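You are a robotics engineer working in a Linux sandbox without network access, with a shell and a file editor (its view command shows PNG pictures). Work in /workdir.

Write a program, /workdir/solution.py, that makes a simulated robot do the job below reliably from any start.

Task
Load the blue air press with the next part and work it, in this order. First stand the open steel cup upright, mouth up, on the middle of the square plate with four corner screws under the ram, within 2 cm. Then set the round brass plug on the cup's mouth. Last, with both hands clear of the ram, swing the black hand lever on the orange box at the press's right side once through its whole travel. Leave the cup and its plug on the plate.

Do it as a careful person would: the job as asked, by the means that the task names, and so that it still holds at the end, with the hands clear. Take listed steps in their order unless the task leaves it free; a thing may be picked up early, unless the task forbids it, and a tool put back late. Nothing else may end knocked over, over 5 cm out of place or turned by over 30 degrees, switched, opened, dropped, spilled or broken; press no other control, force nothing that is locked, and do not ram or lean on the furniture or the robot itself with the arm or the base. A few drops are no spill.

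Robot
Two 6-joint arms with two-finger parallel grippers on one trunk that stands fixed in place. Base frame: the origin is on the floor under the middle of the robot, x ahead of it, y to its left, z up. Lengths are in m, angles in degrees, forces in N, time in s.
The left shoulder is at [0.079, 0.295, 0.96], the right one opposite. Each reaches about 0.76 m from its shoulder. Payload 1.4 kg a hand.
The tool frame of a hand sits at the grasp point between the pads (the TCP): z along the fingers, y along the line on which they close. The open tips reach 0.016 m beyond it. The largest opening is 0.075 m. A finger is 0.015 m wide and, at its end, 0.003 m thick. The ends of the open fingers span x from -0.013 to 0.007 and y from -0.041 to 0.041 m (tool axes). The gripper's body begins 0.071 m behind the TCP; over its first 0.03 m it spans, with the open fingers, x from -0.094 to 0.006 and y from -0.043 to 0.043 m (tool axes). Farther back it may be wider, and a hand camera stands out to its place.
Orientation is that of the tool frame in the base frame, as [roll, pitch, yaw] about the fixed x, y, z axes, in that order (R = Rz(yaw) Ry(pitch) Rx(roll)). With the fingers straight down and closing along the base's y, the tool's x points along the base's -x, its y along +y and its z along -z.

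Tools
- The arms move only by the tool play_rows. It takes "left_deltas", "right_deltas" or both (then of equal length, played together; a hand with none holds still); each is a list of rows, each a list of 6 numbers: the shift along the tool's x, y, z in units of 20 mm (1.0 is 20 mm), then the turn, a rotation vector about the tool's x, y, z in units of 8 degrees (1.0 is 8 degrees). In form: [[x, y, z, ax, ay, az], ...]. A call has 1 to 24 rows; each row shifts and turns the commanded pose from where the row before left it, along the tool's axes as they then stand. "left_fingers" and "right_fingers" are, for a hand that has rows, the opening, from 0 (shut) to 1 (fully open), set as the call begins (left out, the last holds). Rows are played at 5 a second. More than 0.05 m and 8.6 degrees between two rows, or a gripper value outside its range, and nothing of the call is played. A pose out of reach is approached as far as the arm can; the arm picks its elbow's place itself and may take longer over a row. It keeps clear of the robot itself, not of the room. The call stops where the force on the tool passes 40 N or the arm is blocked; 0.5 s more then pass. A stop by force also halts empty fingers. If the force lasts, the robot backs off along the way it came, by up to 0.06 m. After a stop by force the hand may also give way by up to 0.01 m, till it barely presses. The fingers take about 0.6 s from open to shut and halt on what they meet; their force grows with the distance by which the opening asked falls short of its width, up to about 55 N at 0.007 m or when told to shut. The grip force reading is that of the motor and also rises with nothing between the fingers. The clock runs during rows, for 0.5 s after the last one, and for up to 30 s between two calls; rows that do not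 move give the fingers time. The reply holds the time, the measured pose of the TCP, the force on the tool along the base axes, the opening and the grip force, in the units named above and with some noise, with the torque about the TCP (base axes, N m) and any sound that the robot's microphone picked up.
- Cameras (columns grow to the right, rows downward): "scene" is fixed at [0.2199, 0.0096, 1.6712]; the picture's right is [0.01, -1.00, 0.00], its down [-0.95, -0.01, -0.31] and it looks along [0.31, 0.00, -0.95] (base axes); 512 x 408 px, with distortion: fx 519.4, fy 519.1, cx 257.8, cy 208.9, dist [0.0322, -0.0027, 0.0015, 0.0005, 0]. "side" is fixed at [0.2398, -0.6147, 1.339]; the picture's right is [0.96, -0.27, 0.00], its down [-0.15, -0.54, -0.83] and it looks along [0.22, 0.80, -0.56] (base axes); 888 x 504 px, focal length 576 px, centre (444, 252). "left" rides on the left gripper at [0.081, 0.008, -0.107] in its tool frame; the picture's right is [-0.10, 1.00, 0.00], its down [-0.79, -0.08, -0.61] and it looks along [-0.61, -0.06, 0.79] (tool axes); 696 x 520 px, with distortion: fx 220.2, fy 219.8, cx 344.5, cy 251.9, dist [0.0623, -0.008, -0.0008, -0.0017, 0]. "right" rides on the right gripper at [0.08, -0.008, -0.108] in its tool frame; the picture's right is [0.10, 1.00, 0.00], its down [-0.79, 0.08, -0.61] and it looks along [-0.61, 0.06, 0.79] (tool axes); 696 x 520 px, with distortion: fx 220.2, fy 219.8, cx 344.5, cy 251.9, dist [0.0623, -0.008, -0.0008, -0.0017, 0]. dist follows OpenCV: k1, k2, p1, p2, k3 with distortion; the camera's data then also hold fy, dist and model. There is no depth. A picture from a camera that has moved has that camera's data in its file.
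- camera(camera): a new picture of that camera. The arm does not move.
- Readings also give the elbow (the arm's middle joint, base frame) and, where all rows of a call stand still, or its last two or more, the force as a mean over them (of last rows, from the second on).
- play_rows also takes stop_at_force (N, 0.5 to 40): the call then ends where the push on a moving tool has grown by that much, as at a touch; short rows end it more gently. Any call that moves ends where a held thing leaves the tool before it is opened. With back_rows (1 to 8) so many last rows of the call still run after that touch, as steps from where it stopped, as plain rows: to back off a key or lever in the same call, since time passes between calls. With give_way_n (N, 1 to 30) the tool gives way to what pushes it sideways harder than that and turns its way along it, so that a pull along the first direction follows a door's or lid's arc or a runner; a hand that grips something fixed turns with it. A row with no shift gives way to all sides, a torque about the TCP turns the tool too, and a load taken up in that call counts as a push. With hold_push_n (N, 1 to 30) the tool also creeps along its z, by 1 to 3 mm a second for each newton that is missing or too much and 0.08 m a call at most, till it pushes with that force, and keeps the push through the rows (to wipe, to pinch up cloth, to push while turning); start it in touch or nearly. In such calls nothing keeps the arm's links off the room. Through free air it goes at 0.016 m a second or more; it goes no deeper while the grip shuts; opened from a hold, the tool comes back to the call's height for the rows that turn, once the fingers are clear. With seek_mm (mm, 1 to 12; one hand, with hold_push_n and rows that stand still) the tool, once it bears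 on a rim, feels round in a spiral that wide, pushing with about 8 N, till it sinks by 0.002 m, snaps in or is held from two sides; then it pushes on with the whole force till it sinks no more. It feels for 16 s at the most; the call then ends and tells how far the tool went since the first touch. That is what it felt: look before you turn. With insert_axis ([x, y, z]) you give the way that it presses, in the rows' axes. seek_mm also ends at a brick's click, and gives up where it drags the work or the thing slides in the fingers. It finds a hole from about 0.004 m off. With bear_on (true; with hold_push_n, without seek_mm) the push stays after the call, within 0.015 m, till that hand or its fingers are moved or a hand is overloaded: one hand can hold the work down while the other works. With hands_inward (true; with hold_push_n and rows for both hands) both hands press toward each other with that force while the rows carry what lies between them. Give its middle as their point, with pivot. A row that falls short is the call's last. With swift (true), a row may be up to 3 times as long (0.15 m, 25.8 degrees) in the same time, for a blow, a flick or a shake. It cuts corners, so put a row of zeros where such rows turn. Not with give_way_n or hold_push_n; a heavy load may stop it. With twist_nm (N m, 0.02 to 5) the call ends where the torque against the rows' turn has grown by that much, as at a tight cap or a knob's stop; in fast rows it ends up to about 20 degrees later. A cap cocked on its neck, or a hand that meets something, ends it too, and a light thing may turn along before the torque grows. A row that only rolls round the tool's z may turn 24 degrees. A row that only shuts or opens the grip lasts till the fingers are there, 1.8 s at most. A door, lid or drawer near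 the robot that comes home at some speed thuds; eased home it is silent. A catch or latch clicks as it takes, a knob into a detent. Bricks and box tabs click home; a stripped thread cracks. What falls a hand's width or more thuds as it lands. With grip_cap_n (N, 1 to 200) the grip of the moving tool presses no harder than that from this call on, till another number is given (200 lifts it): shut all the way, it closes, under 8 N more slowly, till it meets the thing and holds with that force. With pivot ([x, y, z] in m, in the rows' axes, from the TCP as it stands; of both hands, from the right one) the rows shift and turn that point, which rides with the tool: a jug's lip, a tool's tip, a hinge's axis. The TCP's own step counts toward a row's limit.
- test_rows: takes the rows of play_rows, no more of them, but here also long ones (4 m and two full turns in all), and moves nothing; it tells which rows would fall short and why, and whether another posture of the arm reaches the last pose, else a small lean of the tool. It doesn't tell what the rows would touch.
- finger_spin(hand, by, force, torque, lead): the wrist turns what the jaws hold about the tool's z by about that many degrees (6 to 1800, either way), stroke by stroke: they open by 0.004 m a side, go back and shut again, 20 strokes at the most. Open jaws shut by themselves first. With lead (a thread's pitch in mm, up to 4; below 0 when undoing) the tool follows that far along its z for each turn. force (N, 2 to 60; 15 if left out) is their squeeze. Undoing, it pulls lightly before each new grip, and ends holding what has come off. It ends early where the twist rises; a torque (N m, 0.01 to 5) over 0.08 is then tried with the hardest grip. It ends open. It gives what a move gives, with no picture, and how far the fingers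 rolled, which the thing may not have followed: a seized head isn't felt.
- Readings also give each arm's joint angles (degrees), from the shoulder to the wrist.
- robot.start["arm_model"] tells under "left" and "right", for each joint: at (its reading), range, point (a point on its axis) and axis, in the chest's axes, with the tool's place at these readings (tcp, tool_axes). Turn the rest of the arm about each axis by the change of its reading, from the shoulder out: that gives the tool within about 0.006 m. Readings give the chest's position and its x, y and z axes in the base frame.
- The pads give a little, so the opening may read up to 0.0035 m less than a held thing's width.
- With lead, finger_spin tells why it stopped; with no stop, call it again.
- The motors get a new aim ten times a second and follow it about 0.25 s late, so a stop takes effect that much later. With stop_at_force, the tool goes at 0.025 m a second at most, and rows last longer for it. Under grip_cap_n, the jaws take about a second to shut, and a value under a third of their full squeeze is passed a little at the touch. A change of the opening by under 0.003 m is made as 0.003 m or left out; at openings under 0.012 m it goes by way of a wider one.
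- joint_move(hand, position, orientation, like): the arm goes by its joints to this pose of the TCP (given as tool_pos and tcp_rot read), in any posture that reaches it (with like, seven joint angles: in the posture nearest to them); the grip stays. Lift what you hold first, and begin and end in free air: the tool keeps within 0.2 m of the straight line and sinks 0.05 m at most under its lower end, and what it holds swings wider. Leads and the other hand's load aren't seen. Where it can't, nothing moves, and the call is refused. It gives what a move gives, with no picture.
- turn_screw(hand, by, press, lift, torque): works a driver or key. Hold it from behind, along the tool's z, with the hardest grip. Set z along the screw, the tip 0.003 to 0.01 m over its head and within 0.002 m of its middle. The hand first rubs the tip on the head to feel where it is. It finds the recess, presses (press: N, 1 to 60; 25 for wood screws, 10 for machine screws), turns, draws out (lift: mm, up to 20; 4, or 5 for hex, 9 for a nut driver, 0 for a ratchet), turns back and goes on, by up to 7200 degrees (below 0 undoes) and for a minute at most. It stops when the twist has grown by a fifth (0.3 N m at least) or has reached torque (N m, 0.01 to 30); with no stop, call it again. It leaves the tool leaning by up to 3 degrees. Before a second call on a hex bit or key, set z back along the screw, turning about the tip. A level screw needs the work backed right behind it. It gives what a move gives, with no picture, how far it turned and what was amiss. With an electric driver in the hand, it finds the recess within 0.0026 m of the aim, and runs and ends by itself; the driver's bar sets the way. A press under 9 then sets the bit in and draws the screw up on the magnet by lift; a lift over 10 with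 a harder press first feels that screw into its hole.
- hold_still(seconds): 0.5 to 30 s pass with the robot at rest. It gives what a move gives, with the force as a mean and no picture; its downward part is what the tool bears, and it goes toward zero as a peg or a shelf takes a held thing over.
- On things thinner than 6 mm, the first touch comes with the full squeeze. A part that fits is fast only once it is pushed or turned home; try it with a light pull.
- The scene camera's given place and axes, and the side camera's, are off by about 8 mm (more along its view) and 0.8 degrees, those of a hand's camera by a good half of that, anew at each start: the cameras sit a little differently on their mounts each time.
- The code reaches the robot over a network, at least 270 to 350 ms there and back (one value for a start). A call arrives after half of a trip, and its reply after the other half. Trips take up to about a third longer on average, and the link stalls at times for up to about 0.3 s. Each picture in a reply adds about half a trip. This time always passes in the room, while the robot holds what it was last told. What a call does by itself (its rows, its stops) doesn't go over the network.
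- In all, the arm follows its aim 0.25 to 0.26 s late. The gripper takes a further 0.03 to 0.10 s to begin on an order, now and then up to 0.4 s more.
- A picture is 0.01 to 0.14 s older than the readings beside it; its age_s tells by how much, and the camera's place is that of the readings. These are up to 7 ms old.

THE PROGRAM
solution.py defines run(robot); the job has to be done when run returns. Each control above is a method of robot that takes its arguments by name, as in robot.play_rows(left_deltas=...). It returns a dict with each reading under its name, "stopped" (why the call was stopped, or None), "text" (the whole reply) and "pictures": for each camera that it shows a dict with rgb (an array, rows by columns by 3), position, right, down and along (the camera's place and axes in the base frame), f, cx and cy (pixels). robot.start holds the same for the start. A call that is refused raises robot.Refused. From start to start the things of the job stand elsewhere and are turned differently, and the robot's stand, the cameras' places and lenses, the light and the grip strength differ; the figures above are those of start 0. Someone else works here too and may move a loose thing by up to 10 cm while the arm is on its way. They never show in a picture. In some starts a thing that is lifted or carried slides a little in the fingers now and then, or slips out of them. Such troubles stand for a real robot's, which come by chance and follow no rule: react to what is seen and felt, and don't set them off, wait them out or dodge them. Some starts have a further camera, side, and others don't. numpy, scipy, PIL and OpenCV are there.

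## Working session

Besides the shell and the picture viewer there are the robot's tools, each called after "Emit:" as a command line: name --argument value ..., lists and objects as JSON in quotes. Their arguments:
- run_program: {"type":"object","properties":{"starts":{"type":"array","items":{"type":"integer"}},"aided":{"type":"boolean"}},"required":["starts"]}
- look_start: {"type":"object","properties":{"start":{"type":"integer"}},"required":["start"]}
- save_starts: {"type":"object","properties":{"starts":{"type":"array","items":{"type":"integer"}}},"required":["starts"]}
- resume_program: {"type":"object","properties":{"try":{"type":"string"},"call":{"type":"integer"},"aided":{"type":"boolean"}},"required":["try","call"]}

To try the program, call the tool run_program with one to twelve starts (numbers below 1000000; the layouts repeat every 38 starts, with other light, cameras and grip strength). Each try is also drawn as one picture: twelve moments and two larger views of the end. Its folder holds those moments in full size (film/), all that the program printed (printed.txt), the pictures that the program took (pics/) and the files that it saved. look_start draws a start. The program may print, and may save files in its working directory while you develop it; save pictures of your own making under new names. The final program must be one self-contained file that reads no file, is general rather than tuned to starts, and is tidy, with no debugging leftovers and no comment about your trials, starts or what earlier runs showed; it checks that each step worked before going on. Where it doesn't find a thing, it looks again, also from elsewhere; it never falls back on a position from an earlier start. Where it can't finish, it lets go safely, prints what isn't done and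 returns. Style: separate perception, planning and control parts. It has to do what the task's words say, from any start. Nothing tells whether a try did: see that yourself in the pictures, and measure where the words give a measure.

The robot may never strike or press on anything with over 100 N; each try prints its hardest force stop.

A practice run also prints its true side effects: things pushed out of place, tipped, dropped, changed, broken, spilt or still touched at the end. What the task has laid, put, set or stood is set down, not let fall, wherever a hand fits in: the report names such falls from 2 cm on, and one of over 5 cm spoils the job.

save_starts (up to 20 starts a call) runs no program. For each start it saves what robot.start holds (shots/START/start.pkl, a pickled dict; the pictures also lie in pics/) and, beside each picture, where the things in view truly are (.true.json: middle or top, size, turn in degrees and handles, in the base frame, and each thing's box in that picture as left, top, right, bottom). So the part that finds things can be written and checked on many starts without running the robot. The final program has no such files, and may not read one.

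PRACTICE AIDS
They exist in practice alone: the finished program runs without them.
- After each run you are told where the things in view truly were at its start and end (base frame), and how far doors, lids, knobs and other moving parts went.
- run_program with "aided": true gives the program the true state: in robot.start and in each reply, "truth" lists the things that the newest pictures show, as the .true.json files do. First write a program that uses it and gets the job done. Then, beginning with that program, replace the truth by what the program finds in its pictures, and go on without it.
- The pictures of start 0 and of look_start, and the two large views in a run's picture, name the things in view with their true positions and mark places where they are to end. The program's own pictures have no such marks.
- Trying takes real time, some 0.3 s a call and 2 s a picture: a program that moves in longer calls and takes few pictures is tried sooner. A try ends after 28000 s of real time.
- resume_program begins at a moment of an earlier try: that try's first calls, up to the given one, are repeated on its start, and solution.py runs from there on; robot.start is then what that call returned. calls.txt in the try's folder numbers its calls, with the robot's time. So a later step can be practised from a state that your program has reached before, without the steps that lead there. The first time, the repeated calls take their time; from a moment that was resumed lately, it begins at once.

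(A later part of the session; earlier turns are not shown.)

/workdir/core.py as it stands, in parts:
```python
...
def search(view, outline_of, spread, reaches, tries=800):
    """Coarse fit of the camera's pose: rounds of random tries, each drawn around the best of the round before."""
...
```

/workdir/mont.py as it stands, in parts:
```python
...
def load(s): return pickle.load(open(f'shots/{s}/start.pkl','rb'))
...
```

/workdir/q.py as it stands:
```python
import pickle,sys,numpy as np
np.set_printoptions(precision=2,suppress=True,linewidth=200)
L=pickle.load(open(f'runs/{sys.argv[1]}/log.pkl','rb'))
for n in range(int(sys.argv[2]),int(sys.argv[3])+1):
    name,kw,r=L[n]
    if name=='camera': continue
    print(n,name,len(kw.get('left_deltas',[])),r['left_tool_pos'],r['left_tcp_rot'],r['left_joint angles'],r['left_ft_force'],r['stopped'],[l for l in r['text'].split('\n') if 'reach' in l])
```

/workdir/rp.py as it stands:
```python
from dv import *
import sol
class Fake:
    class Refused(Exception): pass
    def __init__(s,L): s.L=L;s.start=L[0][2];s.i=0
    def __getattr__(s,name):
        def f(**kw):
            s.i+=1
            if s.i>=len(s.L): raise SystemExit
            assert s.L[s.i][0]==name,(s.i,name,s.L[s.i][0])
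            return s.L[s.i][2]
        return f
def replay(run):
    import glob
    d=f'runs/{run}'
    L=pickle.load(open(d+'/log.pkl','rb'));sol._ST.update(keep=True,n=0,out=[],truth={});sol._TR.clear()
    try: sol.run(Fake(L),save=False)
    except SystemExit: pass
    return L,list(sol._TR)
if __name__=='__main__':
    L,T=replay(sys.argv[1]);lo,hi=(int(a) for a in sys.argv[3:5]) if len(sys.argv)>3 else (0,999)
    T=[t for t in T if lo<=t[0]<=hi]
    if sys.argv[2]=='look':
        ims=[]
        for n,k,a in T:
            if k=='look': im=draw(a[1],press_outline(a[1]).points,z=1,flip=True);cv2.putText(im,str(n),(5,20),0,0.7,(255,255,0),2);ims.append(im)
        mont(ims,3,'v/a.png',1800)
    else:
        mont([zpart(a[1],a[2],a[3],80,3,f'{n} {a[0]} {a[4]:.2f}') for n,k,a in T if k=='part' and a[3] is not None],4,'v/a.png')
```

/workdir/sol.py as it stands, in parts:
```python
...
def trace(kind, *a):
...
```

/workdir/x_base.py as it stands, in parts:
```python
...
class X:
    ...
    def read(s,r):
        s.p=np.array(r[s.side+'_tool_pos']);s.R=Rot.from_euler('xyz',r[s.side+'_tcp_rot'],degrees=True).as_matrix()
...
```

```bash
cd /workdir && cp final.py solution.py; cut -c1-190 runs/025_start53/trace.txt | grep -v hue | head -150
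```

```text
1 t4.2 l at [ 281.2  330.3 1000.6] tilt 19.7 F [2.4 1.3 2.4] gap 75.2 0.1 
2 t7.7 r at [ 279.7 -328.6 1001.5] tilt 19.6 F [3.2 0.6 2.4] gap 75.2 0.0 
3 press [666.1   0.8   0. ] 0.7015026668945306
4 t13.3 l at [-235.3  179.6 1028.4] tilt 41.6 F [-4.5  1.6 -3.2] gap 75.2 0.0 
5    look l at [-229.1  181.  1035.7] shift [5.5 1.6 6.7] twist [ 1.7 -2.  -2.5] sh 0.76
5        cup [-108.5  199.7  779.6] lean 0.3 sh 0.81 err [1.4 0.7 1.5] true tilt 0
5        plug [-110.7  194.2  833.2] lean 13.1 sh 0.39 err [-132.3   23.1   53. ] true tilt 0
5        plug [ 19.5 173.6 779.8] lean 0.1 sh 0.63 err [-0.5  0.5 -0.2] true tilt 0
5 grip -10.0 55.0 [ 0.   0.  41.9]
6 t21.5 l at [-172.9  210.7  917.4] tilt 55.9 F [-1.2 -0.4  2. ] gap 75.2 0.0 
7    look l at [-175.   207.9  918.9] shift [ 2.9 -1.3  7.7] twist [ 2.2 -1.6 -2.1] sh 0.71
7        cup [-109.1  199.   780.5] lean 0.0 sh 0.86 err [ 0.9 -0.   2.4] true tilt 0
8 t24.9 l at [-154.4  208.4  861.8] tilt 55.4 F [-0.9 -0.5  2.5] gap 75.2 0.1 
9    look l at [-154.5  208.   864. ] shift [ 2.  -1.9  8.9] twist [ 2.3 -0.9 -2. ] sh 0.75
9        cup [-111.2  198.8  781.9] lean 1.0 sh 0.84 err [-0.6 -0.3  3.8] true tilt 0
10 t27.9 l at [-142.1  204.7  830.8] tilt 53.9 F [-5.   0.7  2.1] gap 75.2 0.0 
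11 t29.4 l at [-131.5  202.5  836.8] tilt 54.9 F [-4.   0.5  1.2] gap 75.2 0.0 
12 t30.8 l at [-132.4  202.4  836.1] tilt 54.8 F [ 2.9 -0.   0.4] gap 75.2 0.1 
13    look l at [-132.3  203.2  836.4] shift [ 1.6 -1.1  8.6] twist [ 2.3 -0.9 -1.8] sh 0.73
13        cup [-112.1  198.7  782.7] lean 0.5 sh 0.83 err [-2.  -0.   4.6] true tilt 0
14 t35.0 l at [-117.7  199.9  822. ] tilt 54.3 F [-3.2  0.8  2.1] gap 75.2 0.0 
15 t36.7 l at [-109.7  198.8  825.7] tilt 55.1 F [-4.9  0.8  1.4] gap 75.2 0.1 
16    look l at [-108.2  198.8  824.9] shift [ 2.6 -1.2  7.2] twist [ 2.3 -1.5 -2. ] sh 0.65
16        cup [-110.6  199.3  781.4] lean 0.4 sh 0.75 err [-0.4  0.3  3.3] true tilt 0
17 t40.1 l at [-108.3  199.5  824.1] tilt 55.7 F [-3.8  0.8  1.9] gap 68.4 57.5 
18 t44.4 l at [-110.   197.9  851.2] tilt 54.9 F [ -2.8   2.6 -12.6] gap 67.6 51.9 
19    look l at [-109.6  199.4  847.7] shift [ 2.8 -0.1  3.3] twist [ 2.5 -1.3 -2.1] sh 0.71
19       held cup [-114.9  199.9  802.4] lean 2.7 sh 0.77 err [1.4 0.1 1.3] true tilt 1
20 t62.1 l at [  1.5   0.2 839.7] tilt 56.1 F [-8.1  3.6 -0.3] gap 67.6 52.2 
21    look l at [ -1.    7.8 840.3] shift [-0.2  7.7  2.7] twist [ 1.6 -0.2 -2. ] sh 0.44
21       held cup [ -7.    8.5 795.6] lean 2.9 sh 0.83 err [-1.3 10.4  2.4] true tilt 0
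22 t69.2 l at [ -8.1  10.5 838.4] tilt 51.9 F [-5.   2.1 -2.1] gap 67.2 50.7 stopped in row 19 (left hand): the arm was blocked; the commanded pose is now the measured one
22 SETBACK the left arm was stopped in row 19 (left hand): the arm was blocked
23 t71.4 l at [ -1.4   7.9 845.1] tilt 54.2 F [-2.8  1.3 -0.7] gap 75.2 0.1 
24 t74.8 l at [-45.3  28.4 925.7] tilt 55.5 F [ 7.6 -3.4 -0.1] gap 75.2 0.0 
25 t79.0 l at [-236.4  181.  1018.2] tilt 41.9 F [ 1.4 -0.8 -0.7] gap 75.2 0.1 
26    look l at [-230.8  172.8 1023. ] shift [ 4.8 -0.4  7. ] twist [ 1.9 -2.  -2.6] sh 0.79
26        cup [ -9.3  -0.9 794.5] lean 0.0 sh 0.92 err [ 1.8 -1.9  1.4] true tilt 0
26        plug [-11.   -3.4 852.3] lean 6.3 sh 0.42 err [ -29.8 -176.1   72.3] true tilt 0
26        plug [ 20.5 173.3 779.3] lean 0.1 sh 0.65 err [ 0.5  0.3 -0.7] true tilt 0
26 grip -10.0 53.0 [-7.7  0.  27.7]
27 t85.9 l at [-14.1 179.9 906.7] tilt 52.7 F [-8.7  1.4  0.1] gap 75.2 0.1 
28 t87.4 l at [-12.1 178.9 903.7] tilt 53.6 F [ 0.7 -0.3  2.3] gap 75.2 0.1 
29 t89.0 l at [-18.7 179.3 890.1] tilt 52.8 F [ 3.4 -0.5  0.6] gap 75.2 0.0 
30    look l at [-19.8 176.7 889.3] shift [ 3.2 -2.8  5.6] twist [ 2.2 -1.6 -2.1] sh 0.69
30        plug [ 20.9 173.2 779.5] lean 0.2 sh 0.76 err [ 0.9  0.2 -0.5] true tilt 0
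31 t92.0 l at [  3.5 174.2 841.2] tilt 52.1 F [-9.3  1.4  1. ] gap 75.2 0.0 
32    look l at [  3.6 171.7 841.7] shift [ 2.7 -5.2  5.4] twist [ 2.2 -1.6 -2.2] sh 0.67
32        plug [ 20.7 173.1 780. ] lean 0.4 sh 0.80 err [0.7 0.2 0. ] true tilt 0
33 t96.9 l at [ 17.4 173.  809.3] tilt 52.4 F [-8.   1.   1.8] gap 75.2 0.0 
34 t98.6 l at [ 17.6 174.7 808.8] tilt 52.8 F [ 3.  -1.3  0.6] gap 75.2 0.0 
35 t100.5 l at [  9.9 175.2 797.6] tilt 51.8 F [ 6.2 -1.3 -1.1] gap 75.2 0.1 
36 t102.4 l at [  9.7 175.3 797.9] tilt 51.5 F [-2.5  0.5 -1.8] gap 75.2 0.2 
37 t104.3 l at [ 14.5 174.4 806. ] tilt 51.9 F [-4.5  0.9 -1.2] gap 75.2 0.1 
38    look l at [ 16.3 176.2 805. ] shift [ 4.1 -3.4  4. ] twist [ 2.2 -1.7 -2.3] sh 0.84
38        plug [ 20.6 174.1 779.6] lean 0.9 sh 0.81 err [ 0.5  1.1 -0.4] true tilt 0
39 t107.2 l at [ 14.8 175.5 808.3] tilt 52.2 F [ 5.  -0.8 -2.1] gap 75.2 0.1 
40    look l at [ 15.3 176.4 808.5] shift [ 4.2 -2.6  3.8] twist [ 2.2 -1.8 -2.2] sh 0.84
40        plug [ 21.8 174.1 779.4] lean 0.8 sh 0.81 err [ 1.7  1.1 -0.6] true tilt 0
41 t110.5 l at [ 14.8 176.4 808.2] tilt 52.2 F [ 3.3 -0.5 -0.2] gap 60.4 56.7 
42 t114.0 l at [  6.9 178.8 841.4] tilt 50.9 F [ 1.  -0.8 -7.2] gap 60.4 56.4 
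43    look l at [  5.6 177.  841.1] shift [ 2.5 -4.3  2.7] twist [ 2.4 -1.2 -2.3] sh 0.68
43       held plug [ 10.3 176.2 812.1] lean 0.9 sh 0.82 err [-0.5  1.1  1.1] true tilt 2
44 t119.0 l at [-17.8   4.1 929.8] tilt 54.1 F [-11.4   5.7  -6.6] gap 60.4 57.0 
45    look l at [-18.7   5.6 929.7] shift [ 1.3 -2.7  1.7] twist [ 1.8 -1.7 -2.3] sh 0.72
45       held plug [-12.6   2.  901.2] lean 3.7 sh 0.75 err [-0.3  1.2  0.1] true tilt 3
45        cup [-11.3   1.4 795.2] lean 0.3 sh 0.77 err [-0.2  0.5  2.1] true tilt 0
46 t123.5 l at [-13.    2.9 898.8] tilt 51.7 F [ 1.6 -1.4 -1.5] gap 60.4 57.1 
47    look l at [-13.9   1.3 898.8] shift [ 0.1 -3.8  1. ] twist [ 1.6 -2.1 -2.4] sh 0.68
47       held plug [ -7.5  -2.3 867.7] lean 2.9 sh 0.81 err [ 0.   0.9 -0.3] true tilt 2
47        cup [-10.7   0.8 794.3] lean 0.7 sh 0.71 err [0.2 0.1 1.2] true tilt 0
47 lined [ 6.2 -1.4  6.6]
48 t127.9 l at [-17.9   4.  888.9] tilt 51.9 F [-1.1  0.1 -2.2] gap 60.4 56.6 
49    look l at [-17.3   2.8 890.1] shift [ 0.4 -4.7  1.7] twist [ 1.8 -1.8 -2.2] sh 0.65
49       held plug [-10.2  -1.  856.1] lean 4.0 sh 0.64 err [ 1.1 -0.7  0. ] true tilt 5
49        cup [-11.3  -0.1 795.4] lean 0.4 sh 0.71 err [-0.3 -0.9  2.3] true tilt 0
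49 lined [ 3.3 -0.4 -6.1]
50 t132.4 l at [-21.    6.8 894.8] tilt 51.2 F [-1.7  0.7 -2.6] gap 60.4 57.3 
51    look l at [-20.6   7.2 895.2] shift [ 0.6 -4.4  1.5] twist [ 1.8 -1.9 -2.2] sh 0.66
51       held plug [-14.1   3.9 860.7] lean 5.5 sh 0.76 err [-0.1  0.2 -0.4] true tilt 5
51        cup [-22.6  13.1 794.9] lean 0.2 sh 0.71 err [-0.5  0.2  1.8] true tilt 0
51 lined [13.6 -4.7 -1. ]
52 t137.2 l at [-33.   18.1 892.3] tilt 51.2 F [ 0.9 -1.3 -2.7] gap 60.4 56.4 
53    look l at [-32.6  17.4 893.2] shift [ 0.6 -5.1  1.8] twist [ 1.8 -1.7 -2.3] sh 0.70
53       held plug [-26.3  13.9 858.6] lean 4.6 sh 0.72 err [ 0.9  0.2 -0.5] true tilt 4
53        cup [-22.7  13.5 795.3] lean 0.4 sh 0.74 err [ 0.3 -0.3  2.2] true tilt 0
53 lined [-1.4 -1.2 -3.6]
54 t141.8 l at [-30.9  16.8 897.3] tilt 51.1 F [-2.   0.9 -2.8] gap 60.4 57.1 
55    look l at [-30.7  16.8 897.7] shift [ 0.5 -5.   1.6] twist [ 1.8 -1.8 -2.3] sh 0.70
55       held plug [-24.9  13.5 863.2] lean 4.3 sh 0.77 err [ 0.3 -0.1  0.2] true tilt 4
55        cup [-22.4  13.3 794.8] lean 0.4 sh 0.72 err [ 0.6 -0.5  1.7] true tilt 0
55 lined [-0.4 -0.8  1.6]
55 RES before [-3.  0. 49.] tilt 4 cup [-23.  14.]
56 t147.8 l at [-29.3  16.6 885. ] tilt 50.8 F [ 3.4 -1.6  3.7] gap 60.4 56.6 
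56 landed [  0.8  -0.5 -11.1]
56 RES down [ 0.  0. 39.] tilt 4 cup [-23.  14.]
57 t149.9 l at [-27.7  16.  885.9] tilt 51.3 F [-1.7  0.6  1.6] gap 75.2 0.0 
58 t153.5 l at [-72.3  38.1 951.7] tilt 51.4 F [ 7.8 -3.8  0.2] gap 75.2 0.0 
58 RES RELEASED [-1.  0. 38.] tilt 9 cup [-23.  14.]
59 t157.2 l at [-234.6  182.8 1018.8] tilt 42.1 F [ 4.4 -2.2  2. ] gap 75.2 0.1 
60    look l at [-229.7  187.1 1025. ] shift [ 4.9 -0.6  7. ] twist [ 2.  -2.1 -2.5] sh 0.81
60        cup [-20.4  12.2 794.2] lean 0.1 sh 0.71 err [ 2.6 -1.8  1.1] true tilt 0
60        plug [-19.   11.8 852.6] lean 3.5 sh 0.56 err [ 4.4 -2.5  0.5] true tilt 9
60 grip -25.0 49.0 [-5.2  0.  21.3]
61 t164.3 l at [-50.3  29.2 980.8] tilt 49.2 F [-8.7  4.6 -2.6] gap 75.2 0.1 
62 t165.8 l at [-50.5  25.9 971. ] tilt 49.4 F [ 4.2 -1.4  2.9] gap 75.2 0.0 
63 t167.4 l at [-51.1  26.2 960.3] tilt 49.1 F [0.7 0.2 1.4] gap 75.2 0.1 
64    look l at [-52.3  23.8 958.2] shift [ 3.1 -2.6  3.9] twist [ 1.6 -1.9 -2.1] sh 0.80
64        cup [-23.2  13.8 795.4] lean 0.2 sh 0.81 err [-0.1 -0.1  2.3] true tilt 0
65 t170.4 l at [-34.3  16.5 904.2] tilt 48.4 F [-8.   3.7 -0.6] gap 75.2 0.1 
66    look l at [-35.1  14.8 904. ] shift [ 1.8 -4.   3.2] twist [ 1.6 -2.  -2.3] sh 0.76
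66        cup [-22.6  13.6 795.2] lean 0.4 sh 0.82 err [ 0.3 -0.2  2.1] true tilt 0
67 t175.1 l at [-22.9  13.8 876.4] tilt 48.5 F [-7.1  2.9  0.4] gap 75.2 0.0 
68 t176.8 l at [-24.8  15.  868.1] tilt 48.3 F [ 7.5 -4.2  0.2] gap 75.2 0.1 
69 t178.5 l at [-25.8  15.3 866.5] tilt 48.1 F [ 7.2 -3.8 -0.5] gap 75.2 0.1 
70 t180.2 l at [-26.7  15.7 866.2] tilt 47.8 F [ 0.9 -0.6 -2.5] gap 75.2 0.0 
71 t181.9 l at [-27.5  16.  870.6] tilt 47.7 F [ 1.6 -0.8 -2.4] gap 75.2 0.0 
72    look l at [-27.2  15.4 870.4] shift [ 1.6 -4.5  2.3] twist [ 1.6 -1.9 -2.4] sh 0.68
72        cup [-22.5  13.7 795.5] lean 0.5 sh 0.81 err [ 0.4 -0.   2.4] true tilt 0
73 t184.9 l at [-26.1  15.  876.5] tilt 47.8 F [-1.9  0.8 -2.2] gap 75.2 0.0 
74    look l at [-25.8  14.7 877.3] shift [ 1.5 -4.5  2.3] twist [ 1.6 -1.9 -2.4] sh 0.67
74        cup [-22.7  13.8 795.6] lean 0.5 sh 0.76 err [0.1 0.  2.5] true tilt 0
75 t188.2 l at [-26.5  14.7 877.4] tilt 47.8 F [ 1.5 -0.6 -0.7] gap 60.4 57.4 
76 t191.1 l at [-29.6  17.6 898.1] tilt 47.4 F [ 2.4 -0.9 -6.7] gap 60.4 57.4 
77    look l at [-29.6  17.4 897.1] shift [ 1.3 -4.5  0.5] twist [ 1.8 -1.7 -2.4] sh 0.73
77       held plug [-26.3  15.2 870.8] lean 8.6 sh 0.66 err [ 0.3 -0.1 -0.3] true tilt 8
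78 t206.3 l at [ -4.7 173.6 804.3] tilt 37.0 F [-9.9  1.9 -2. ] gap 60.4 56.5 
79 t208.4 l at [  3.  172.4 811.2] tilt 38.9 F [-4.7  1.1 -1.2] gap 75.2 0.1 
80 t212.0 l at [-43.5 182.2 889.5] tilt 40.4 F [ 8.  -1.7 -0.5] gap 75.2 0.0 
81 t215.9 l at [-235.4  185.4 1026.1] tilt 42.7 F [ 4.6 -0.3  1.8] gap 75.2 0.0 
82    look l at [-231.3  191.  1032.6] shift [5.  1.  6.5] twist [ 1.9 -2.2 -2.4] sh 0.80
82        cup [-22.4  12.4 794.4] lean 0.1 sh 0.91 err [ 2.6 -1.6  1.3] true tilt 0
82        plug [-22.8  12.2 851.3] lean 5.4 sh 0.36 err [ -21.2 -163.7   71.2] true tilt 0
82        plug [ -0.1 175.1 779.1] lean 0.0 sh 0.69 err [ 0.9  0.1 -0.9] true tilt 0
82 grip -25.0 55.0 [ 0.   0.  41.9]
83 t222.6 l at [-87.8  39.9 939.2] tilt 53.9 F [-5.6  3.5 -0.5] gap 75.2 0.1 
84    look l at [-90.5  36.8 937.8] shift [ 2.1 -1.9  4.6] twist [ 1.8 -2.1 -1.8] sh 0.76
84        cup [-23.   12.9 794.5] lean 0.1 sh 0.81 err [ 1.9 -1.1  1.4] true tilt 0
85 t225.9 l at [-60.7  28.7 878.2] tilt 54.2 F [-6.8  2.6  0.7] gap 75.2 0.1 
86    look l at [-62.5  26.9 878. ] shift [ 0.  -4.   3.8] twist [ 1.7 -1.9 -2.2] sh 0.75
86        cup [-24.7  13.8 794.4] lean 0.4 sh 0.71 err [ 0.4 -0.2  1.3] true tilt 0
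87 t228.9 l at [-46.1  24.5 847.1] tilt 53.8 F [-7.8  2.9  0.7] gap 75.2 0.1 
88    look l at [-46.2  24.4 847.4] shift [-0.2 -3.7  3.6] twist [ 1.8 -2.  -2.4] sh 0.72
88        cup [-25.2  14.3 794.9] lean 0.2 sh 0.84 err [-0.1  0.4  1.8] true tilt 0
89 t233.1 l at [-22.   13.7 844. ] tilt 55.2 F [-8.3  3.8  0.7] gap 75.2 0.0 
90 t234.8 l at [-22.1  13.6 842.4] tilt 55.2 F [ 1.3 -0.7  1.9] gap 75.2 0.1 
91 t236.6 l at [-26.1  14.1 835.5] tilt 54.6 F [-0.3 -0.   1.3] gap 75.2 0.3 
92    look l at [-25.   15.1 835.6] shift [ 0.2 -2.5  3. ] twist [ 1.7 -2.1 -2.2] sh 0.66
92        cup [-25.2  14.6 794.6] lean 0.4 sh 0.83 err [0.1 0.6 1.5] true tilt 0
93 t239.9 l at [-25.2  15.5 834.8] tilt 54.9 F [ 2.2 -1.1  2.1] gap 67.6 56.8 
```

```bash
cd /workdir && for s in 123 60 63 47 55; do echo == $s; grep -E "RES|lined|landed|seen|grip|SETBACK|SOUND" runs/025_start$s/trace.txt | cut -c1-150; done
```

```text
== 123
5 grip -10.0 35.0 [ 0.   0.  44.1]
19 SETBACK the left arm was stopped in row 6 (left hand): the held thing left the tool
23 grip -17.0 35.0 [ 0.   0.  44.1]
35 SETBACK the left arm was stopped in row 2 (left hand): the held thing left the tool
39 grip -18.0 35.0 [ 0.   0.  44.1]
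60 grip -9.0 37.0 [-2.8  0.  22.5]
86 lined [ 0.5 -4.   2.6]
88 lined [-0.1 -1.4 -3.1]
90 lined [ 1.   1.6 -2.4]
92 lined [-1.2 -0.  -0.8]
92 RES before [-3.  1. 48.] tilt 2 cup [-5.  4.]
93 landed [  1.6   0.2 -10.9]
93 RES down [ 0.  0. 40.] tilt 3 cup [-5.  4.]
95 RES RELEASED [ 0.  0. 39.] tilt 3 cup [-5.  4.]
99 seen [ 2.9 -1.8 66.9] 4.4
110 SOUND None click
111 SOUND None snap
== 60
5 grip -11.0 49.0 [ 0.   0.  42.8]
23 grip -5.0 49.0 [-5.2  0.  21.3]
35 SETBACK the left arm was stopped in row 6 (left hand): the held thing left the tool
39 grip -9.0 51.0 [-8.   0.  31.8]
57 lined [ 0.5 -3.1  8.4]
59 lined [ 0.1 -1.3 -1.6]
59 RES before [-2. -1. 46.] tilt 1 cup [-1.  1.]
60 landed [  0.2   0.  -11. ]
60 RES down [ 0.  0. 40.] tilt 1 cup [-1.  1.]
62 RES RELEASED [ 0.  0. 40.] tilt 1 cup [-1.  1.]
66 seen [ 2.1 -1.1 68.7] 1.9
77 SOUND None click
78 SOUND None snap
== 63
5 grip -9.0 49.0 [ 0.   0.  42.8]
7 SETBACK the cup was not where it had been
11 grip -8.0 49.0 [ 0.   0.  42.8]
28 grip -5.0 49.0 [-5.2  0.  21.3]
55 lined [ 1.  -3.5  7.1]
57 lined [ 0.9 -1.1  0.2]
59 lined [-0.2 -0.7 -1. ]
59 RES before [-1.  0. 47.] tilt 1 cup [-3.  2.]
60 landed [  0.3  -0.2 -10.3]
60 RES down [ 1.  0. 40.] tilt 1 cup [-3.  2.]
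62 RES RELEASED [ 1.  0. 40.] tilt 1 cup [-3.  2.]
66 seen [ 1.3 -0.5 68.9] 1.3
81 SOUND None click
82 SOUND None snap
== 47
5 grip -8.0 37.0 [ 0.  0. 44.]
23 grip -7.0 37.0 [-2.8  0.  22.5]
39 lined [-0.  -3.2  4.6]
41 lined [-1.2 -0.1  0.8]
41 RES before [-2.  0. 48.] tilt 1 cup [0. 8.]
42 landed [ -0.1   0.2 -10.4]
42 RES down [ 0.  0. 40.] tilt 1 cup [0. 8.]
44 RES RELEASED [ 0.  0. 40.] tilt 1 cup [0. 8.]
48 seen [ 1.8 -1.2 68. ] 1.5
59 SOUND None click
60 SOUND None snap
== 55
5 grip -13.0 45.0 [ 0.   0.  43.3]
25 grip -11.0 47.0 [-4.8  0.  21.5]
47 lined [-0.4 -2.6  9.7]
49 lined [-0.1  0.1 -2.7]
49 RES before [ 0.  0. 45.] tilt 1 cup [-3.  2.]
50 landed [-0.2  0.3 -9.6]
50 RES down [ 1.  0. 40.] tilt 1 cup [-3.  2.]
52 RES RELEASED [ 1.  1. 40.] tilt 1 cup [-3.  2.]
56 seen [ 1.3 -0.6 68.3] 1.6
67 SOUND None click
68 SOUND None snap
```

```bash
cd /workdir && cut -c1-190 runs/025_start53/trace.txt | grep -v hue | sed -n '151,235p'; python q.py 025_start53 20 23;  python q.py 025_start53 44 57; python - <<'E'
import pickle
L=pickle.load(open('/workdir/runs/025_start53/log.pkl','rb'))
print(L[22][2]['text']); 
import numpy as np
print(np.round(L[22][1]['left_deltas'],2))
E
```

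```text
94 t244.4 l at [-34.6  19.5 849.9] tilt 54.3 F [ 13.6  -5.7 -11.5] gap 67.6 56.6 
95    look l at [-35.5  20.3 845.9] shift [-1.1 -1.6 -1. ] twist [ 2.1 -1.4 -2.3] sh 0.70
95       held cup [-37.5  20.5 804.7] lean 3.3 sh 0.83 err [-0.9  0.6  1.6] true tilt 2
96 t254.3 l at [ -3.9   1.6 832.4] tilt 53.7 F [-8.6  4.2  0.1] gap 67.6 57.0 
97    look l at [ -2.7   9.9 837.7] shift [-0.3  6.8  3.4] twist [ 1.6 -0.5 -2.1] sh 0.41
97       held cup [ -4.9   9.7 796.1] lean 3.3 sh 0.79 err [-1.1  9.4  2.9] true tilt 0
98 t261.2 l at [-12.7  16.7 836.6] tilt 50.0 F [-4.2  2.8 -0.4] gap 67.2 55.8 stopped in row 18 (left hand): the arm was blocked; the commanded pose is now the measured one
98 SETBACK the left arm was stopped in row 18 (left hand): the arm was blocked
99 t263.3 l at [ -3.6  12.5 847.1] tilt 53.1 F [-2.3  1.1 -0.7] gap 75.2 0.1 
100 t266.9 l at [-48.3  33.8 925.6] tilt 54.4 F [ 7.6 -3.5  0. ] gap 75.2 0.0 
101 t271.0 l at [-235.7  182.7 1016.4] tilt 42.6 F [ 1.3 -1.3 -0.2] gap 75.2 0.1 
102    look l at [-230.   175.5 1020.8] shift [ 5.1 -0.5  7.4] twist [ 1.9 -1.9 -2.6] sh 0.80
102        cup [ -9.6   3.8 793.9] lean 0.0 sh 0.92 err [ 3.4 -2.2  0.8] true tilt 0
102        plug [-10.8   2.  853.3] lean 2.5 sh 0.37 err [  -9.5 -172.7   73.2] true tilt 0
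102        plug [ -0.5 175.3 779.2] lean 0.1 sh 0.67 err [ 0.5  0.3 -0.8] true tilt 0
102 grip -11.0 51.0 [-6.4  0.  24.5]
103 t277.5 l at [-30.  175.9 910.9] tilt 51.2 F [ 0.4 -0.6  1.3] gap 75.2 0.1 
104 t279.1 l at [-35.  180.3 895.1] tilt 51.1 F [ 2.9 -0.9  1.8] gap 75.2 0.0 
105    look l at [-38.8 176.1 893.4] shift [ 0.8 -4.8  5.2] twist [ 2.1 -1.8 -2. ] sh 0.65
105        plug [ -2.9 175.  779.5] lean 0.2 sh 0.78 err [-1.9  0.  -0.5] true tilt 0
106 t282.4 l at [-15.9 178.  836.8] tilt 50.4 F [-5.3  0.9  1.4] gap 75.2 0.2 
107    look l at [-13.3 178.  837.8] shift [ 2.8 -4.8  5.6] twist [ 2.3 -1.6 -2.2] sh 0.70
107        plug [ -0.7 174.7 780.2] lean 0.5 sh 0.71 err [ 0.3 -0.3  0.2] true tilt 0
108 t287.0 l at [ -3.6 175.7 804.3] tilt 50.0 F [-5.7  1.   1.5] gap 75.2 0.0 
109 t288.8 l at [ -4.4 175.8 802.6] tilt 50.3 F [ 3.9 -0.8 -0.1] gap 75.2 0.1 
110 t290.3 l at [ -7.9 175.2 798.3] tilt 49.9 F [ 5.1 -0.8 -0.9] gap 75.2 0.1 
111 t292.0 l at [ -8.5 175.7 797.9] tilt 49.8 F [ 7.1 -1.5 -2.5] gap 75.2 0.0 
112 t293.8 l at [ -9.6 176.2 798.4] tilt 49.4 F [-2.1  0.1 -2.3] gap 75.2 0.0 
113    look l at [ -8.2 177.7 797.8] shift [ 3.7 -3.2  4.3] twist [ 2.2 -1.7 -2.2] sh 0.78
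113        plug [ -0.9 175.2 780.1] lean 0.7 sh 0.78 err [-0.   0.2  0.1] true tilt 0
114 t297.0 l at [ -8.5 177.9 802.2] tilt 49.3 F [-1.3  0.4 -2.9] gap 75.2 0.0 
115 t298.6 l at [ -7.5 177.  805. ] tilt 49.4 F [-1.2  0.5 -2.4] gap 75.2 0.1 
116    look l at [ -7.6 177.  806.1] shift [ 3.1 -3.   4.7] twist [ 2.2 -1.6 -2.1] sh 0.80
116        plug [ -1.5 174.7 780.7] lean 0.7 sh 0.76 err [-0.6 -0.2  0.6] true tilt 0
117 t301.8 l at [ -8.  177.2 805.7] tilt 49.3 F [-1.3  0.4 -0.4] gap 60.4 56.7 
118 t305.1 l at [-15.3 177.8 840.7] tilt 48.4 F [-7.5  2.  -7.2] gap 60.4 56.6 
119    look l at [-15.  178.4 840.6] shift [ 2.7 -2.9  3. ] twist [ 2.4 -1.2 -2.2] sh 0.70
119       held plug [ -9.  176.7 814.7] lean 0.5 sh 0.82 err [0.1 0.6 0.7] true tilt 1
120 t310.2 l at [-21.2   9.2 927.5] tilt 52.3 F [-12.6   6.1  -6.8] gap 60.4 56.2 
121    look l at [-22.1   9.  926.8] shift [ 1.6 -2.8  1.8] twist [ 1.8 -1.6 -2.3] sh 0.71
121       held plug [-15.1   5.2 896.5] lean 5.4 sh 0.73 err [-0.   1.6  0.5] true tilt 5
121        cup [-12.6   6.4 795.1] lean 0.4 sh 0.80 err [0.6 0.4 2. ] true tilt 0
122 t314.8 l at [-14.9   9.2 899.4] tilt 50.0 F [ 1.9 -0.9 -2.3] gap 60.4 56.4 
123    look l at [-15.7   6.8 899.6] shift [ 0.4 -4.9  1.2] twist [ 1.8 -1.8 -2.4] sh 0.65
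123       held plug [ -9.5   3.5 868.9] lean 2.8 sh 0.77 err [ 0.   0.7 -0.1] true tilt 2
123        cup [-12.1   5.3 794.7] lean 0.6 sh 0.68 err [ 0.9 -0.4  1.6] true tilt 0
123 lined [ 5.1 -0.5  7.4]
124 t319.3 l at [-20.5   9.4 889. ] tilt 49.9 F [ 0.3 -0.4 -2.1] gap 60.4 56.1 
125    look l at [-20.1   9.  890.2] shift [ 0.3 -4.9  1.7] twist [ 1.8 -1.7 -2.4] sh 0.65
125       held plug [-14.3   5.8 859.5] lean 1.2 sh 0.80 err [ 0.5 -0.1 -0.5] true tilt 1
125        cup [-12.2   5.1 795.1] lean 0.5 sh 0.73 err [ 0.8 -0.6  2. ] true tilt 0
125 lined [-0.2 -0.3 -2.4]
125 RES before [-2.  0. 46.] tilt 1 cup [-13.   6.]
126 t325.0 l at [-18.1   9.1 882.1] tilt 49.1 F [-8.9  4.3  1.5] gap 60.4 56.5 
126 landed [  1.2   0.7 -10.6]
126 RES down [ 1.  0. 40.] tilt 1 cup [-13.   6.]
127 t327.2 l at [-14.3   7.2 885.4] tilt 50.4 F [-2.1  0.7  1.6] gap 75.2 0.0 
128 t330.7 l at [-63.7  31.3 943.3] tilt 49.7 F [ 9.5 -4.6  0.2] gap 75.2 0.0 
128 RES RELEASED [ 1.  0. 40.] tilt 2 cup [-13.   6.]
129 t334.6 l at [-234.9  184.5 1017.4] tilt 42.4 F [ 1.5 -1.6  0.1] gap 75.2 0.0 
130    look l at [-229.8  188.5 1022.9] shift [ 4.6 -0.8  6.7] twist [ 2.  -2.1 -2.6] sh 0.80
130        cup [ -9.    3.6 794.2] lean 0.4 sh 0.81 err [ 3.8 -2.3  1.1] true tilt 0
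130        plug [ -7.5   2.2 852. ] lean 3.3 sh 0.71 err [ 4.1 -4.3 -2. ] true tilt 2
131 t341.7 l at [-63.9  30.7 949.5] tilt 42.6 F [-8.6  4.6 -2.1] gap 75.2 0.1 
132    look l at [-64.   29.1 946.9] shift [ 4.  -2.5  3.6] twist [ 1.5 -1.9 -2.3] sh 0.79
132        plug [ -8.6   4.1 850.9] lean 2.9 sh 0.70 err [ 2.8 -1.7 -3.1] true tilt 2
132        cup [-12.1   5.4 794.7] lean 0.2 sh 0.86 err [ 0.8 -0.5  1.6] true tilt 0
132 seen [ 3.  -1.  67.2] 2.9
133 t345.3 l at [-111.4   50.9  961.8] tilt 41.3 F [ 6.6 -3.2  1.4] gap 75.2 0.2 
134 t348.6 l at [-231.2  179.1 1020.9] tilt 42.9 F [ 3.7 -2.   1.3] gap 75.2 0.1 
135 t352.5 r at [-184.1 -278.2  888.9] tilt 29.5 F [-5.7 -0.8 -0.2] gap 75.2 0.0 
136    look r at [-185.1 -281.8  884.8] shift [-0.8 -3.8 -4.3] twist [ 0.8  3.3 -2.6] sh 0.72
136        lever [  -9.6 -275.2  690.2] lean 65.3 sh 0.86 
136 lever -24.890520387373837
137 t359.1 r at [-137.8 -276.2  813. ] tilt 30.3 F [-4.8 -1.2  0.8] gap 55.2 0.0 
138    look r at [-138.  -276.8  812.1] shift [-0.8 -4.5 -5.4] twist [ 0.8  3.2 -2.7] sh 0.61
138        lever [  -9.3 -275.3  690.7] lean 65.4 sh 0.83 
138 lever -25.02181817635748
139 t362.8 r at [-128.  -273.6  774.2] tilt 30.2 F [-5.8 -1.1  1.6] gap 55.2 0.1 
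140 t364.6 r at [-118.3 -274.9  739.2] tilt 30.3 F [-5.6  0.1  2.4] gap 55.2 0.0 
141 t366.6 r at [-118.5 -276.1  739.2] tilt 30.2 F [-4.7 -0.3  2. ] gap 25.6 57.4 
142    look l at [-230.4  181.5 1024.6] shift [ 5.  -0.4  7.3] twist [ 1.9 -2.  -2.5] sh 0.81
142        plug [-10.3   4.9 853.6] lean 3.0 sh 0.69 err [ 1.5 -1.6 -0.4] true tilt 2
142        cup [-10.1   4.1 794.4] lean 0.1 sh 0.89 err [ 2.9 -1.8  1.3] true tilt 0
143 TRUE LEVER 25.0
20 play_rows 18 [0.6648, 0.0011, 0.8364] [-174.9, 55.8, 160.1] [26.1, 64.0, 0.0, 55.5, 4.6, 90.0, 3.4] [-5.6, 2.6, -0.5] None []
22 play_rows 19 [0.6582, 0.0037, 0.8357] [-176.1, 52.3, 159.0] [26.2, 64.4, 0.0, 52.3, 10.8, 90.2, 3.2] [-5.0, 2.1, -2.1] stopped in row 19 (left hand): the arm was blocked; the commanded pose is now the measured one []
23 play_rows 5 [0.6649, 0.001, 0.8424] [-175.8, 54.6, 159.3] [26.2, 64.4, 0.0, 52.3, 8.6, 90.2, 3.2] [-1.1, 0.6, -1.4] None []
44 play_rows 16 [0.6459, 0.0095, 0.9271] [-176.2, 54.0, 158.8] [26.2, 53.8, 0.0, 52.7, 19.4, 90.3, 2.9] [-9.4, 4.3, -5.8] None []
46 play_rows 10 [0.652, 0.0066, 0.8971] [-176.8, 50.8, 158.0] [26.2, 60.6, 0.0, 44.6, 23.9, 90.1, 2.7] [-0.3, 0.3, -2.4] None []
48 play_rows 10 [0.6482, 0.0089, 0.8879] [-176.9, 50.6, 157.9] [26.2, 59.3, 0.0, 49.2, 20.9, 90.0, 2.6] [-0.1, 0.5, -2.6] None []
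50 play_rows 11 [0.6449, 0.0127, 0.8931] [-176.9, 50.3, 158.0] [26.0, 57.7, 0.0, 50.8, 21.1, 90.0, 2.5] [-1.3, -0.7, -3.0] None []
52 play_rows 12 [0.6329, 0.0238, 0.8908] [-176.8, 50.2, 157.9] [25.4, 52.9, 0.0, 60.3, 16.6, 89.3, 2.1] [0.7, -0.5, -3.2] None []
54 play_rows 11 [0.635, 0.0232, 0.8955] [-176.8, 50.2, 157.9] [25.4, 53.3, 0.0, 58.4, 18.1, 89.3, 2.1] [-1.8, 0.3, -2.8] None []
56 play_rows 18 [0.6367, 0.0228, 0.8834] [-176.6, 49.9, 158.2] [25.3, 54.6, 0.0, 58.6, 16.7, 89.3, 2.3] [2.3, -0.3, 2.9] None []
57 play_rows 5 [0.6383, 0.0222, 0.8843] [-176.6, 50.4, 158.2] [25.3, 54.7, 0.0, 58.6, 16.2, 89.3, 2.3] [-0.9, 1.1, 1.7] None []
time: 69.2
left_tool_pos: [0.6582, 0.0037, 0.8357]
left_tcp_rot: [-176.1, 52.3, 159.0]
left_ft_force: [-5.0, 2.1, -2.1]
left_wrist_torque: [0.11, -0.03, -0.03]
left_finger_gap: 0.0672
left_grasp_force: 50.7
left_joint angles: [26.2, 64.4, 0.0, 52.3, 10.8, 90.2, 3.2]
left_elbow: [0.2919, 0.1861, 1.0741]
right_tool_pos: [0.279, -0.3284, 1.0005]
right_tcp_rot: [-179.9, 19.5, 179.8]
right_ft_force: [0.2, 0.9, 0.6]
right_wrist_torque: [-0.04, -0.01, -0.02]
right_finger_gap: 0.0752
right_grasp_force: 0.2
right_joint angles: [-7.8, -19.5, 0.0, 115.7, 64.3, 87.6, -7.2]
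right_elbow: [-0.0071, -0.291, 1.2091]
left joints allow a turn about the tool's z of: [120.0, -110.0]
chest position: [0.0, -0.0002, 0.9598]
chest axes: [[1.0, 0.0, -0.0001], [0.0, 1.0, 0.0], [0.0001, 0.0, 1.0]]
stops so far: 1
stopped in row 19 (left hand): the arm was blocked; the commanded pose is now the measured one
[[-0.06 -0.   -0.01  0.   -0.02  0.  ]
 [-0.17 -0.01 -0.02  0.   -0.06  0.  ]
 [-0.28 -0.02 -0.03  0.01 -0.1   0.  ]
 [-0.38 -0.02 -0.04  0.01 -0.14  0.  ]
 [-0.46 -0.03 -0.05  0.01 -0.17  0.  ]
 [-0.52 -0.03 -0.06  0.01 -0.19  0.  ]
 [-0.56 -0.03 -0.06  0.01 -0.2   0.  ]
 [-0.57 -0.03 -0.05  0.01 -0.21  0.  ]
 [-0.56 -0.03 -0.05  0.01 -0.2   0.  ]
 [-0.53 -0.03 -0.04  0.01 -0.19  0.  ]
 [-0.47 -0.03 -0.03  0.01 -0.17  0.  ]
 [-0.39 -0.02 -0.03  0.01 -0.14  0.  ]
 [-0.29 -0.02 -0.02  0.01 -0.1   0.  ]
 [-0.18 -0.01 -0.01  0.   -0.06  0.  ]
 [-0.06 -0.   -0.    0.   -0.02  0.  ]
 [-0.17 -0.01 -0.07  0.   -0.    0.  ]
 [-0.41 -0.02 -0.17  0.   -0.    0.  ]
 [-0.41 -0.02 -0.17  0.   -0.    0.  ]
 [-0.17 -0.01 -0.07  0.   -0.    0.  ]]
```

```bash
cd /workdir && grep -E "look . at .* sh 0\.([0-4].|5[0-5])" -A1 runs/02[0-5]*/trace.txt | grep -v '^--' | cut -c1-170; python rp.py 025_start53 look 19 26
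```

```text
runs/020_start15/trace.txt:19    look l at [  0.3   2.6 839.9] shift [-24.8   9.7   4. ] twist [ 1.7 -0.9 -1.7] sh 0.51
runs/020_start15/trace.txt-19       held cup [ -4.3   4.1 796. ] lean 2.2 sh 0.70 err [-1.1  5.8  1.9] true tilt 1
runs/020_start15/trace.txt:29    look l at [ 18.1 175.9 795.5] shift [-19.7   5.1   4.2] twist [ 2.  -3.7 -0.5] sh 0.49
runs/020_start15/trace.txt-29        plug [ 17.5 173.1 780.9] lean 0.0 sh 0.86 err [-2.5  0.1  0.9] true tilt 0
runs/020_start15/trace.txt:40    look l at [ 18.7 173.5 797.4] shift [-19.5   4.2   4.1] twist [ 1.8 -3.3 -1. ] sh 0.49
runs/020_start15/trace.txt-40        plug [ 18.9 173.2 779.8] lean 0.0 sh 0.98 err [-1.1  0.2 -0.2] true tilt 0
runs/020_start15/trace.txt:53    look l at [ 19.6 174.2 797. ] shift [-18.9   4.5   3.5] twist [ 1.8 -3.4 -1.1] sh 0.49
runs/020_start15/trace.txt-53        plug [ 20.7 172.4 780.3] lean 0.0 sh 0.72 err [ 0.7 -0.6  0.3] true tilt 0
runs/020_start15/trace.txt:84    look l at [ -9.9   6.6 894.9] shift [-23.9   5.2   2.1] twist [ 1.7 -2.  -1.8] sh 0.55
runs/020_start15/trace.txt-84       held plug [  1.    0.8 873. ] lean 4.0 sh 0.77 err [-0.7  1.2 -0.1] true tilt 3
runs/020_start15/trace.txt:88    look l at [-13.2   3.2 888.2] shift [-24.1   5.2   2. ] twist [ 1.6 -2.1 -1.8] sh 0.52
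runs/020_start15/trace.txt-88       held plug [ -2.6  -2.5 865. ] lean 1.6 sh 0.82 err [-0.8  1.7 -1. ] true tilt 2
runs/020_start15/trace.txt:90    look l at [-12.3   3.4 880.2] shift [-23.9   5.2   1.9] twist [ 1.6 -2.  -1.9] sh 0.52
runs/020_start15/trace.txt-90       held plug [ -3.3  -1.3 855.7] lean 2.3 sh 0.80 err [-0.9  1.5 -2.3] true tilt 1
runs/020_start29/trace.txt:52    look l at [  2.2 154.  833.9] shift [-1.1 12.7 -7. ] twist [0.3 3.9 2.3] sh 0.54
runs/020_start29/trace.txt-52        plug [ 11.7 140.6 779.4] lean 0.3 sh 0.52 err [-0.3 -0.4 -0.6] true tilt 0
runs/020_start4/trace.txt:20    look l at [  1.6   8.9 838.3] shift [  5.5  16.  -11.7] twist [-0.4  3.9  0.2] sh 0.53
runs/020_start4/trace.txt-20       held cup [ -0.3   8.6 794.3] lean 1.8 sh 0.81 err [0.5 0.  1.1] true tilt 0
runs/020_start7/trace.txt:20    look l at [  1.3  -2.1 837.5] shift [-5.7 -5.6 -1.4] twist [ 2.5 -1.1 -4.2] sh 0.54
runs/020_start7/trace.txt-20       held cup [ -1.5  -1.1 794.3] lean 0.3 sh 0.70 err [0.5 1.  1.2] true tilt 0
runs/021_start15/trace.txt:19    look l at [  0.5   5.4 842.7] shift [-24.9  14.7   4. ] twist [ 1.5 -0.4 -2.2] sh 0.44
runs/021_start15/trace.txt-19       held cup [ -5.    6.8 796.3] lean 1.9 sh 0.76 err [-0.9 10.7  2.2] true tilt 1
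runs/021_start15/trace.txt:41    look l at [ -8.9  -1.  882.6] shift [-25.2   2.8   1.4] twist [ 1.4 -2.  -2.6] sh 0.54
runs/021_start15/trace.txt-41       held plug [ -7.4  -1.9 861.2] lean 1.9 sh 0.67 err [-0.7  2.3 -0.8] true tilt 1
runs/021_start15/trace.txt:45    look l at [ -7.   -1.1 884.2] shift [-25.3   2.7   1.8] twist [ 1.5 -2.  -2.5] sh 0.55
runs/021_start15/trace.txt-45       held plug [ -5.7  -1.7 862.8] lean 1.9 sh 0.77 err [-1.   2.5 -0.2] true tilt 1
runs/021_start22/trace.txt:26    look l at [  1.4   4.8 840. ] shift [ 4.4  6.5 -4.9] twist [-0.3  1.1  0.1] sh 0.55
runs/021_start22/trace.txt-26       held cup [ -1.8   6.6 794.3] lean 1.9 sh 0.75 err [1.2 0.1 1.2] true tilt 0
runs/021_start28/trace.txt:22    look l at [  1.    0.8 839.2] shift [-14.5   1.9   5.3] twist [-0.5 -2.2 -1.9] sh 0.55
runs/021_start28/trace.txt-22       held cup [ -2.5   1.6 794.6] lean 0.7 sh 0.88 err [ 0.8 -0.5  1.5] true tilt 0
runs/022_start62/trace.txt:27    look l at [  1.9   5.8 840.7] shift [ 6.1 20.1 -9.9] twist [-0.6  3.5 -0.1] sh 0.55
runs/022_start62/trace.txt-27       held cup [ -2.8   7.7 795. ] lean 1.0 sh 0.58 err [0.2 0.1 0.9] true tilt 1
runs/025_start47/trace.txt:19    look l at [  1.4   8.3 838.6] shift [ 14.9   6.1 -13.8] twist [-1.2  4.7  0.1] sh 0.54
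runs/025_start47/trace.txt-19       held cup [  0.8   8.7 794.6] lean 1.0 sh 0.64 err [0.5 0.2 0.5] true tilt 1
runs/025_start53/trace.txt:21    look l at [ -1.    7.8 840.3] shift [-0.2  7.7  2.7] twist [ 1.6 -0.2 -2. ] sh 0.44
runs/025_start53/trace.txt-21       held cup [ -7.    8.5 795.6] lean 2.9 sh 0.83 err [-1.3 10.4  2.4] true tilt 0
runs/025_start53/trace.txt:97    look l at [ -2.7   9.9 837.7] shift [-0.3  6.8  3.4] twist [ 1.6 -0.5 -2.1] sh 0.41
runs/025_start53/trace.txt-97       held cup [ -4.9   9.7 796.1] lean 3.3 sh 0.79 err [-1.1  9.4  2.9] true tilt 0
runs/025_start55/trace.txt:21    look l at [ -0.3   2.5 838.3] shift [9.4 9.8 0.4] twist [-1.7 -0.4 -0.5] sh 0.53
runs/025_start55/trace.txt-21       held cup [ -2.3   3.2 793.8] lean 2.2 sh 0.66 err [1.7 0.5 0.6] true tilt 0
Setback: the left arm was stopped in row 19 (left hand): the arm was blocked
Setback: the left arm was stopped in row 18 (left hand): the arm was blocked
Done: the cup and its plug stand on the plate, and the lever is swung.
```

View /workdir/v/a.png

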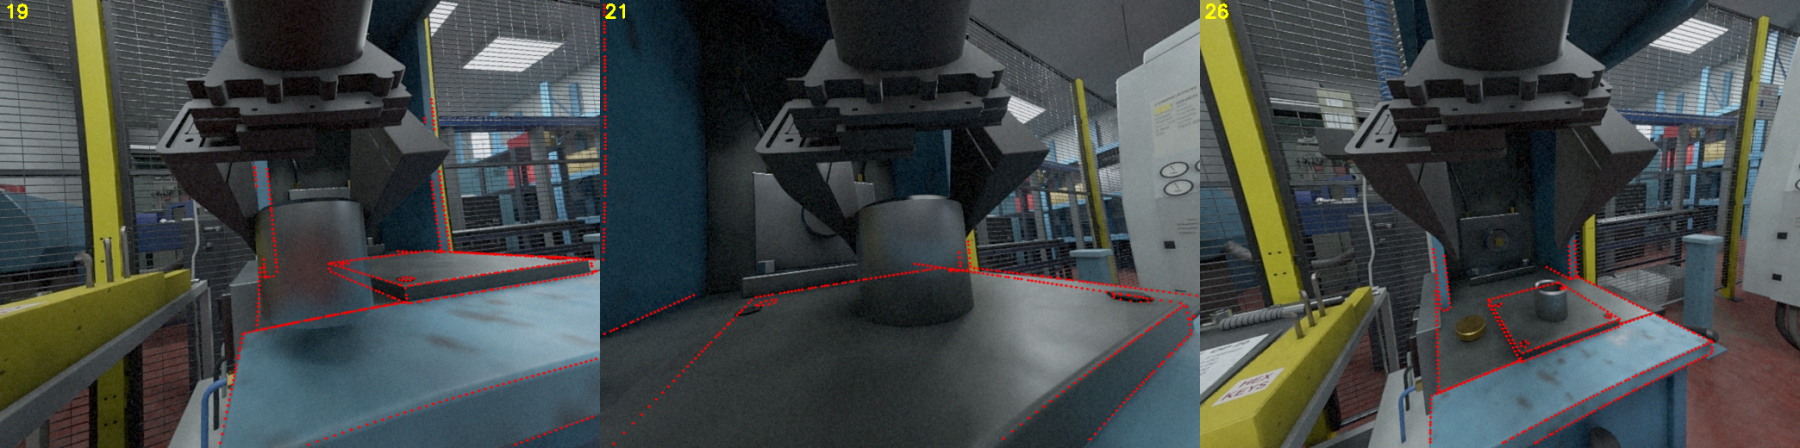

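```bash
cd /workdir && python - <<'E'
import glob,pickle,re,numpy as np
np.set_printoptions(precision=1,suppress=True)
for d in sorted(glob.glob('runs/02[0-5]*/trace.txt')):
    T=open(d).read().split('\n');out=[]
    for i,l in enumerate(T):
        m=re.search(r'held cup \[(.*?)\] .* err \[(.*?)\]',l)
        if m:
            p,e=np.array(m[1].split(),float),np.array(m[2].split(),float)
            if np.hypot(*p[:2])<30 and p[2]<799: out.append('true %s |%.0f|'%((p-e)[:2],np.hypot(*(p-e)[:2])))
    print(d[5:-10],out)
E
```

```text
020_start15 ['true [-3.2 -1.7] |4|']
020_start18 ['true [-0.1  2. ] |2|']
020_start29 ['true [-2.4  5. ] |6|']
020_start4 ['true [-0.8  8.6] |9|']
020_start7 ['true [-2.  -2.1] |3|']
020_start8 ['true [-5.1  3.2] |6|']
021_start14 ['true [-1.9 10.8] |11|', 'true [-7.  2.] |7|']
021_start15 ['true [-4.1 -3.9] |6|']
021_start22 ['true [-3.   6.5] |7|']
021_start28 ['true [-3.3  2.1] |4|']
021_start29 ['true [-1.4  3.1] |3|']
021_start5 ['true [-0.1  5. ] |5|']
022_start28 ['true [-4.5  0.1] |5|']
022_start45 ['true [-4.2  2.1] |5|']
022_start46 ['true [ 1.4 -0.4] |1|']
022_start50 ['true [-3.  -2.2] |4|']
022_start53 ['true [-3.3 -5.3] |6|']
022_start56 ['true [-3.   1.9] |4|']
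022_start57 []
022_start62 ['true [-3.   7.6] |8|']
022_start67 ['true [-5.   4.5] |7|']
022_start72 ['true [-5.1  6.2] |8|']
024_start123 ['true [0.1 9.3] |9|', 'true [-10.    0.8] |10|']
025_start123 ['true [-5.   3.3] |6|']
025_start47 ['true [0.3 8.5] |9|']
025_start53 ['true [-5.7 -1.9] |6|', 'true [-3.8  0.3] |4|']
025_start55 ['true [-4.   2.7] |5|']
025_start60 ['true [-1.6  1.4] |2|']
025_start63 ['true [-3.9  2.4] |5|']
```

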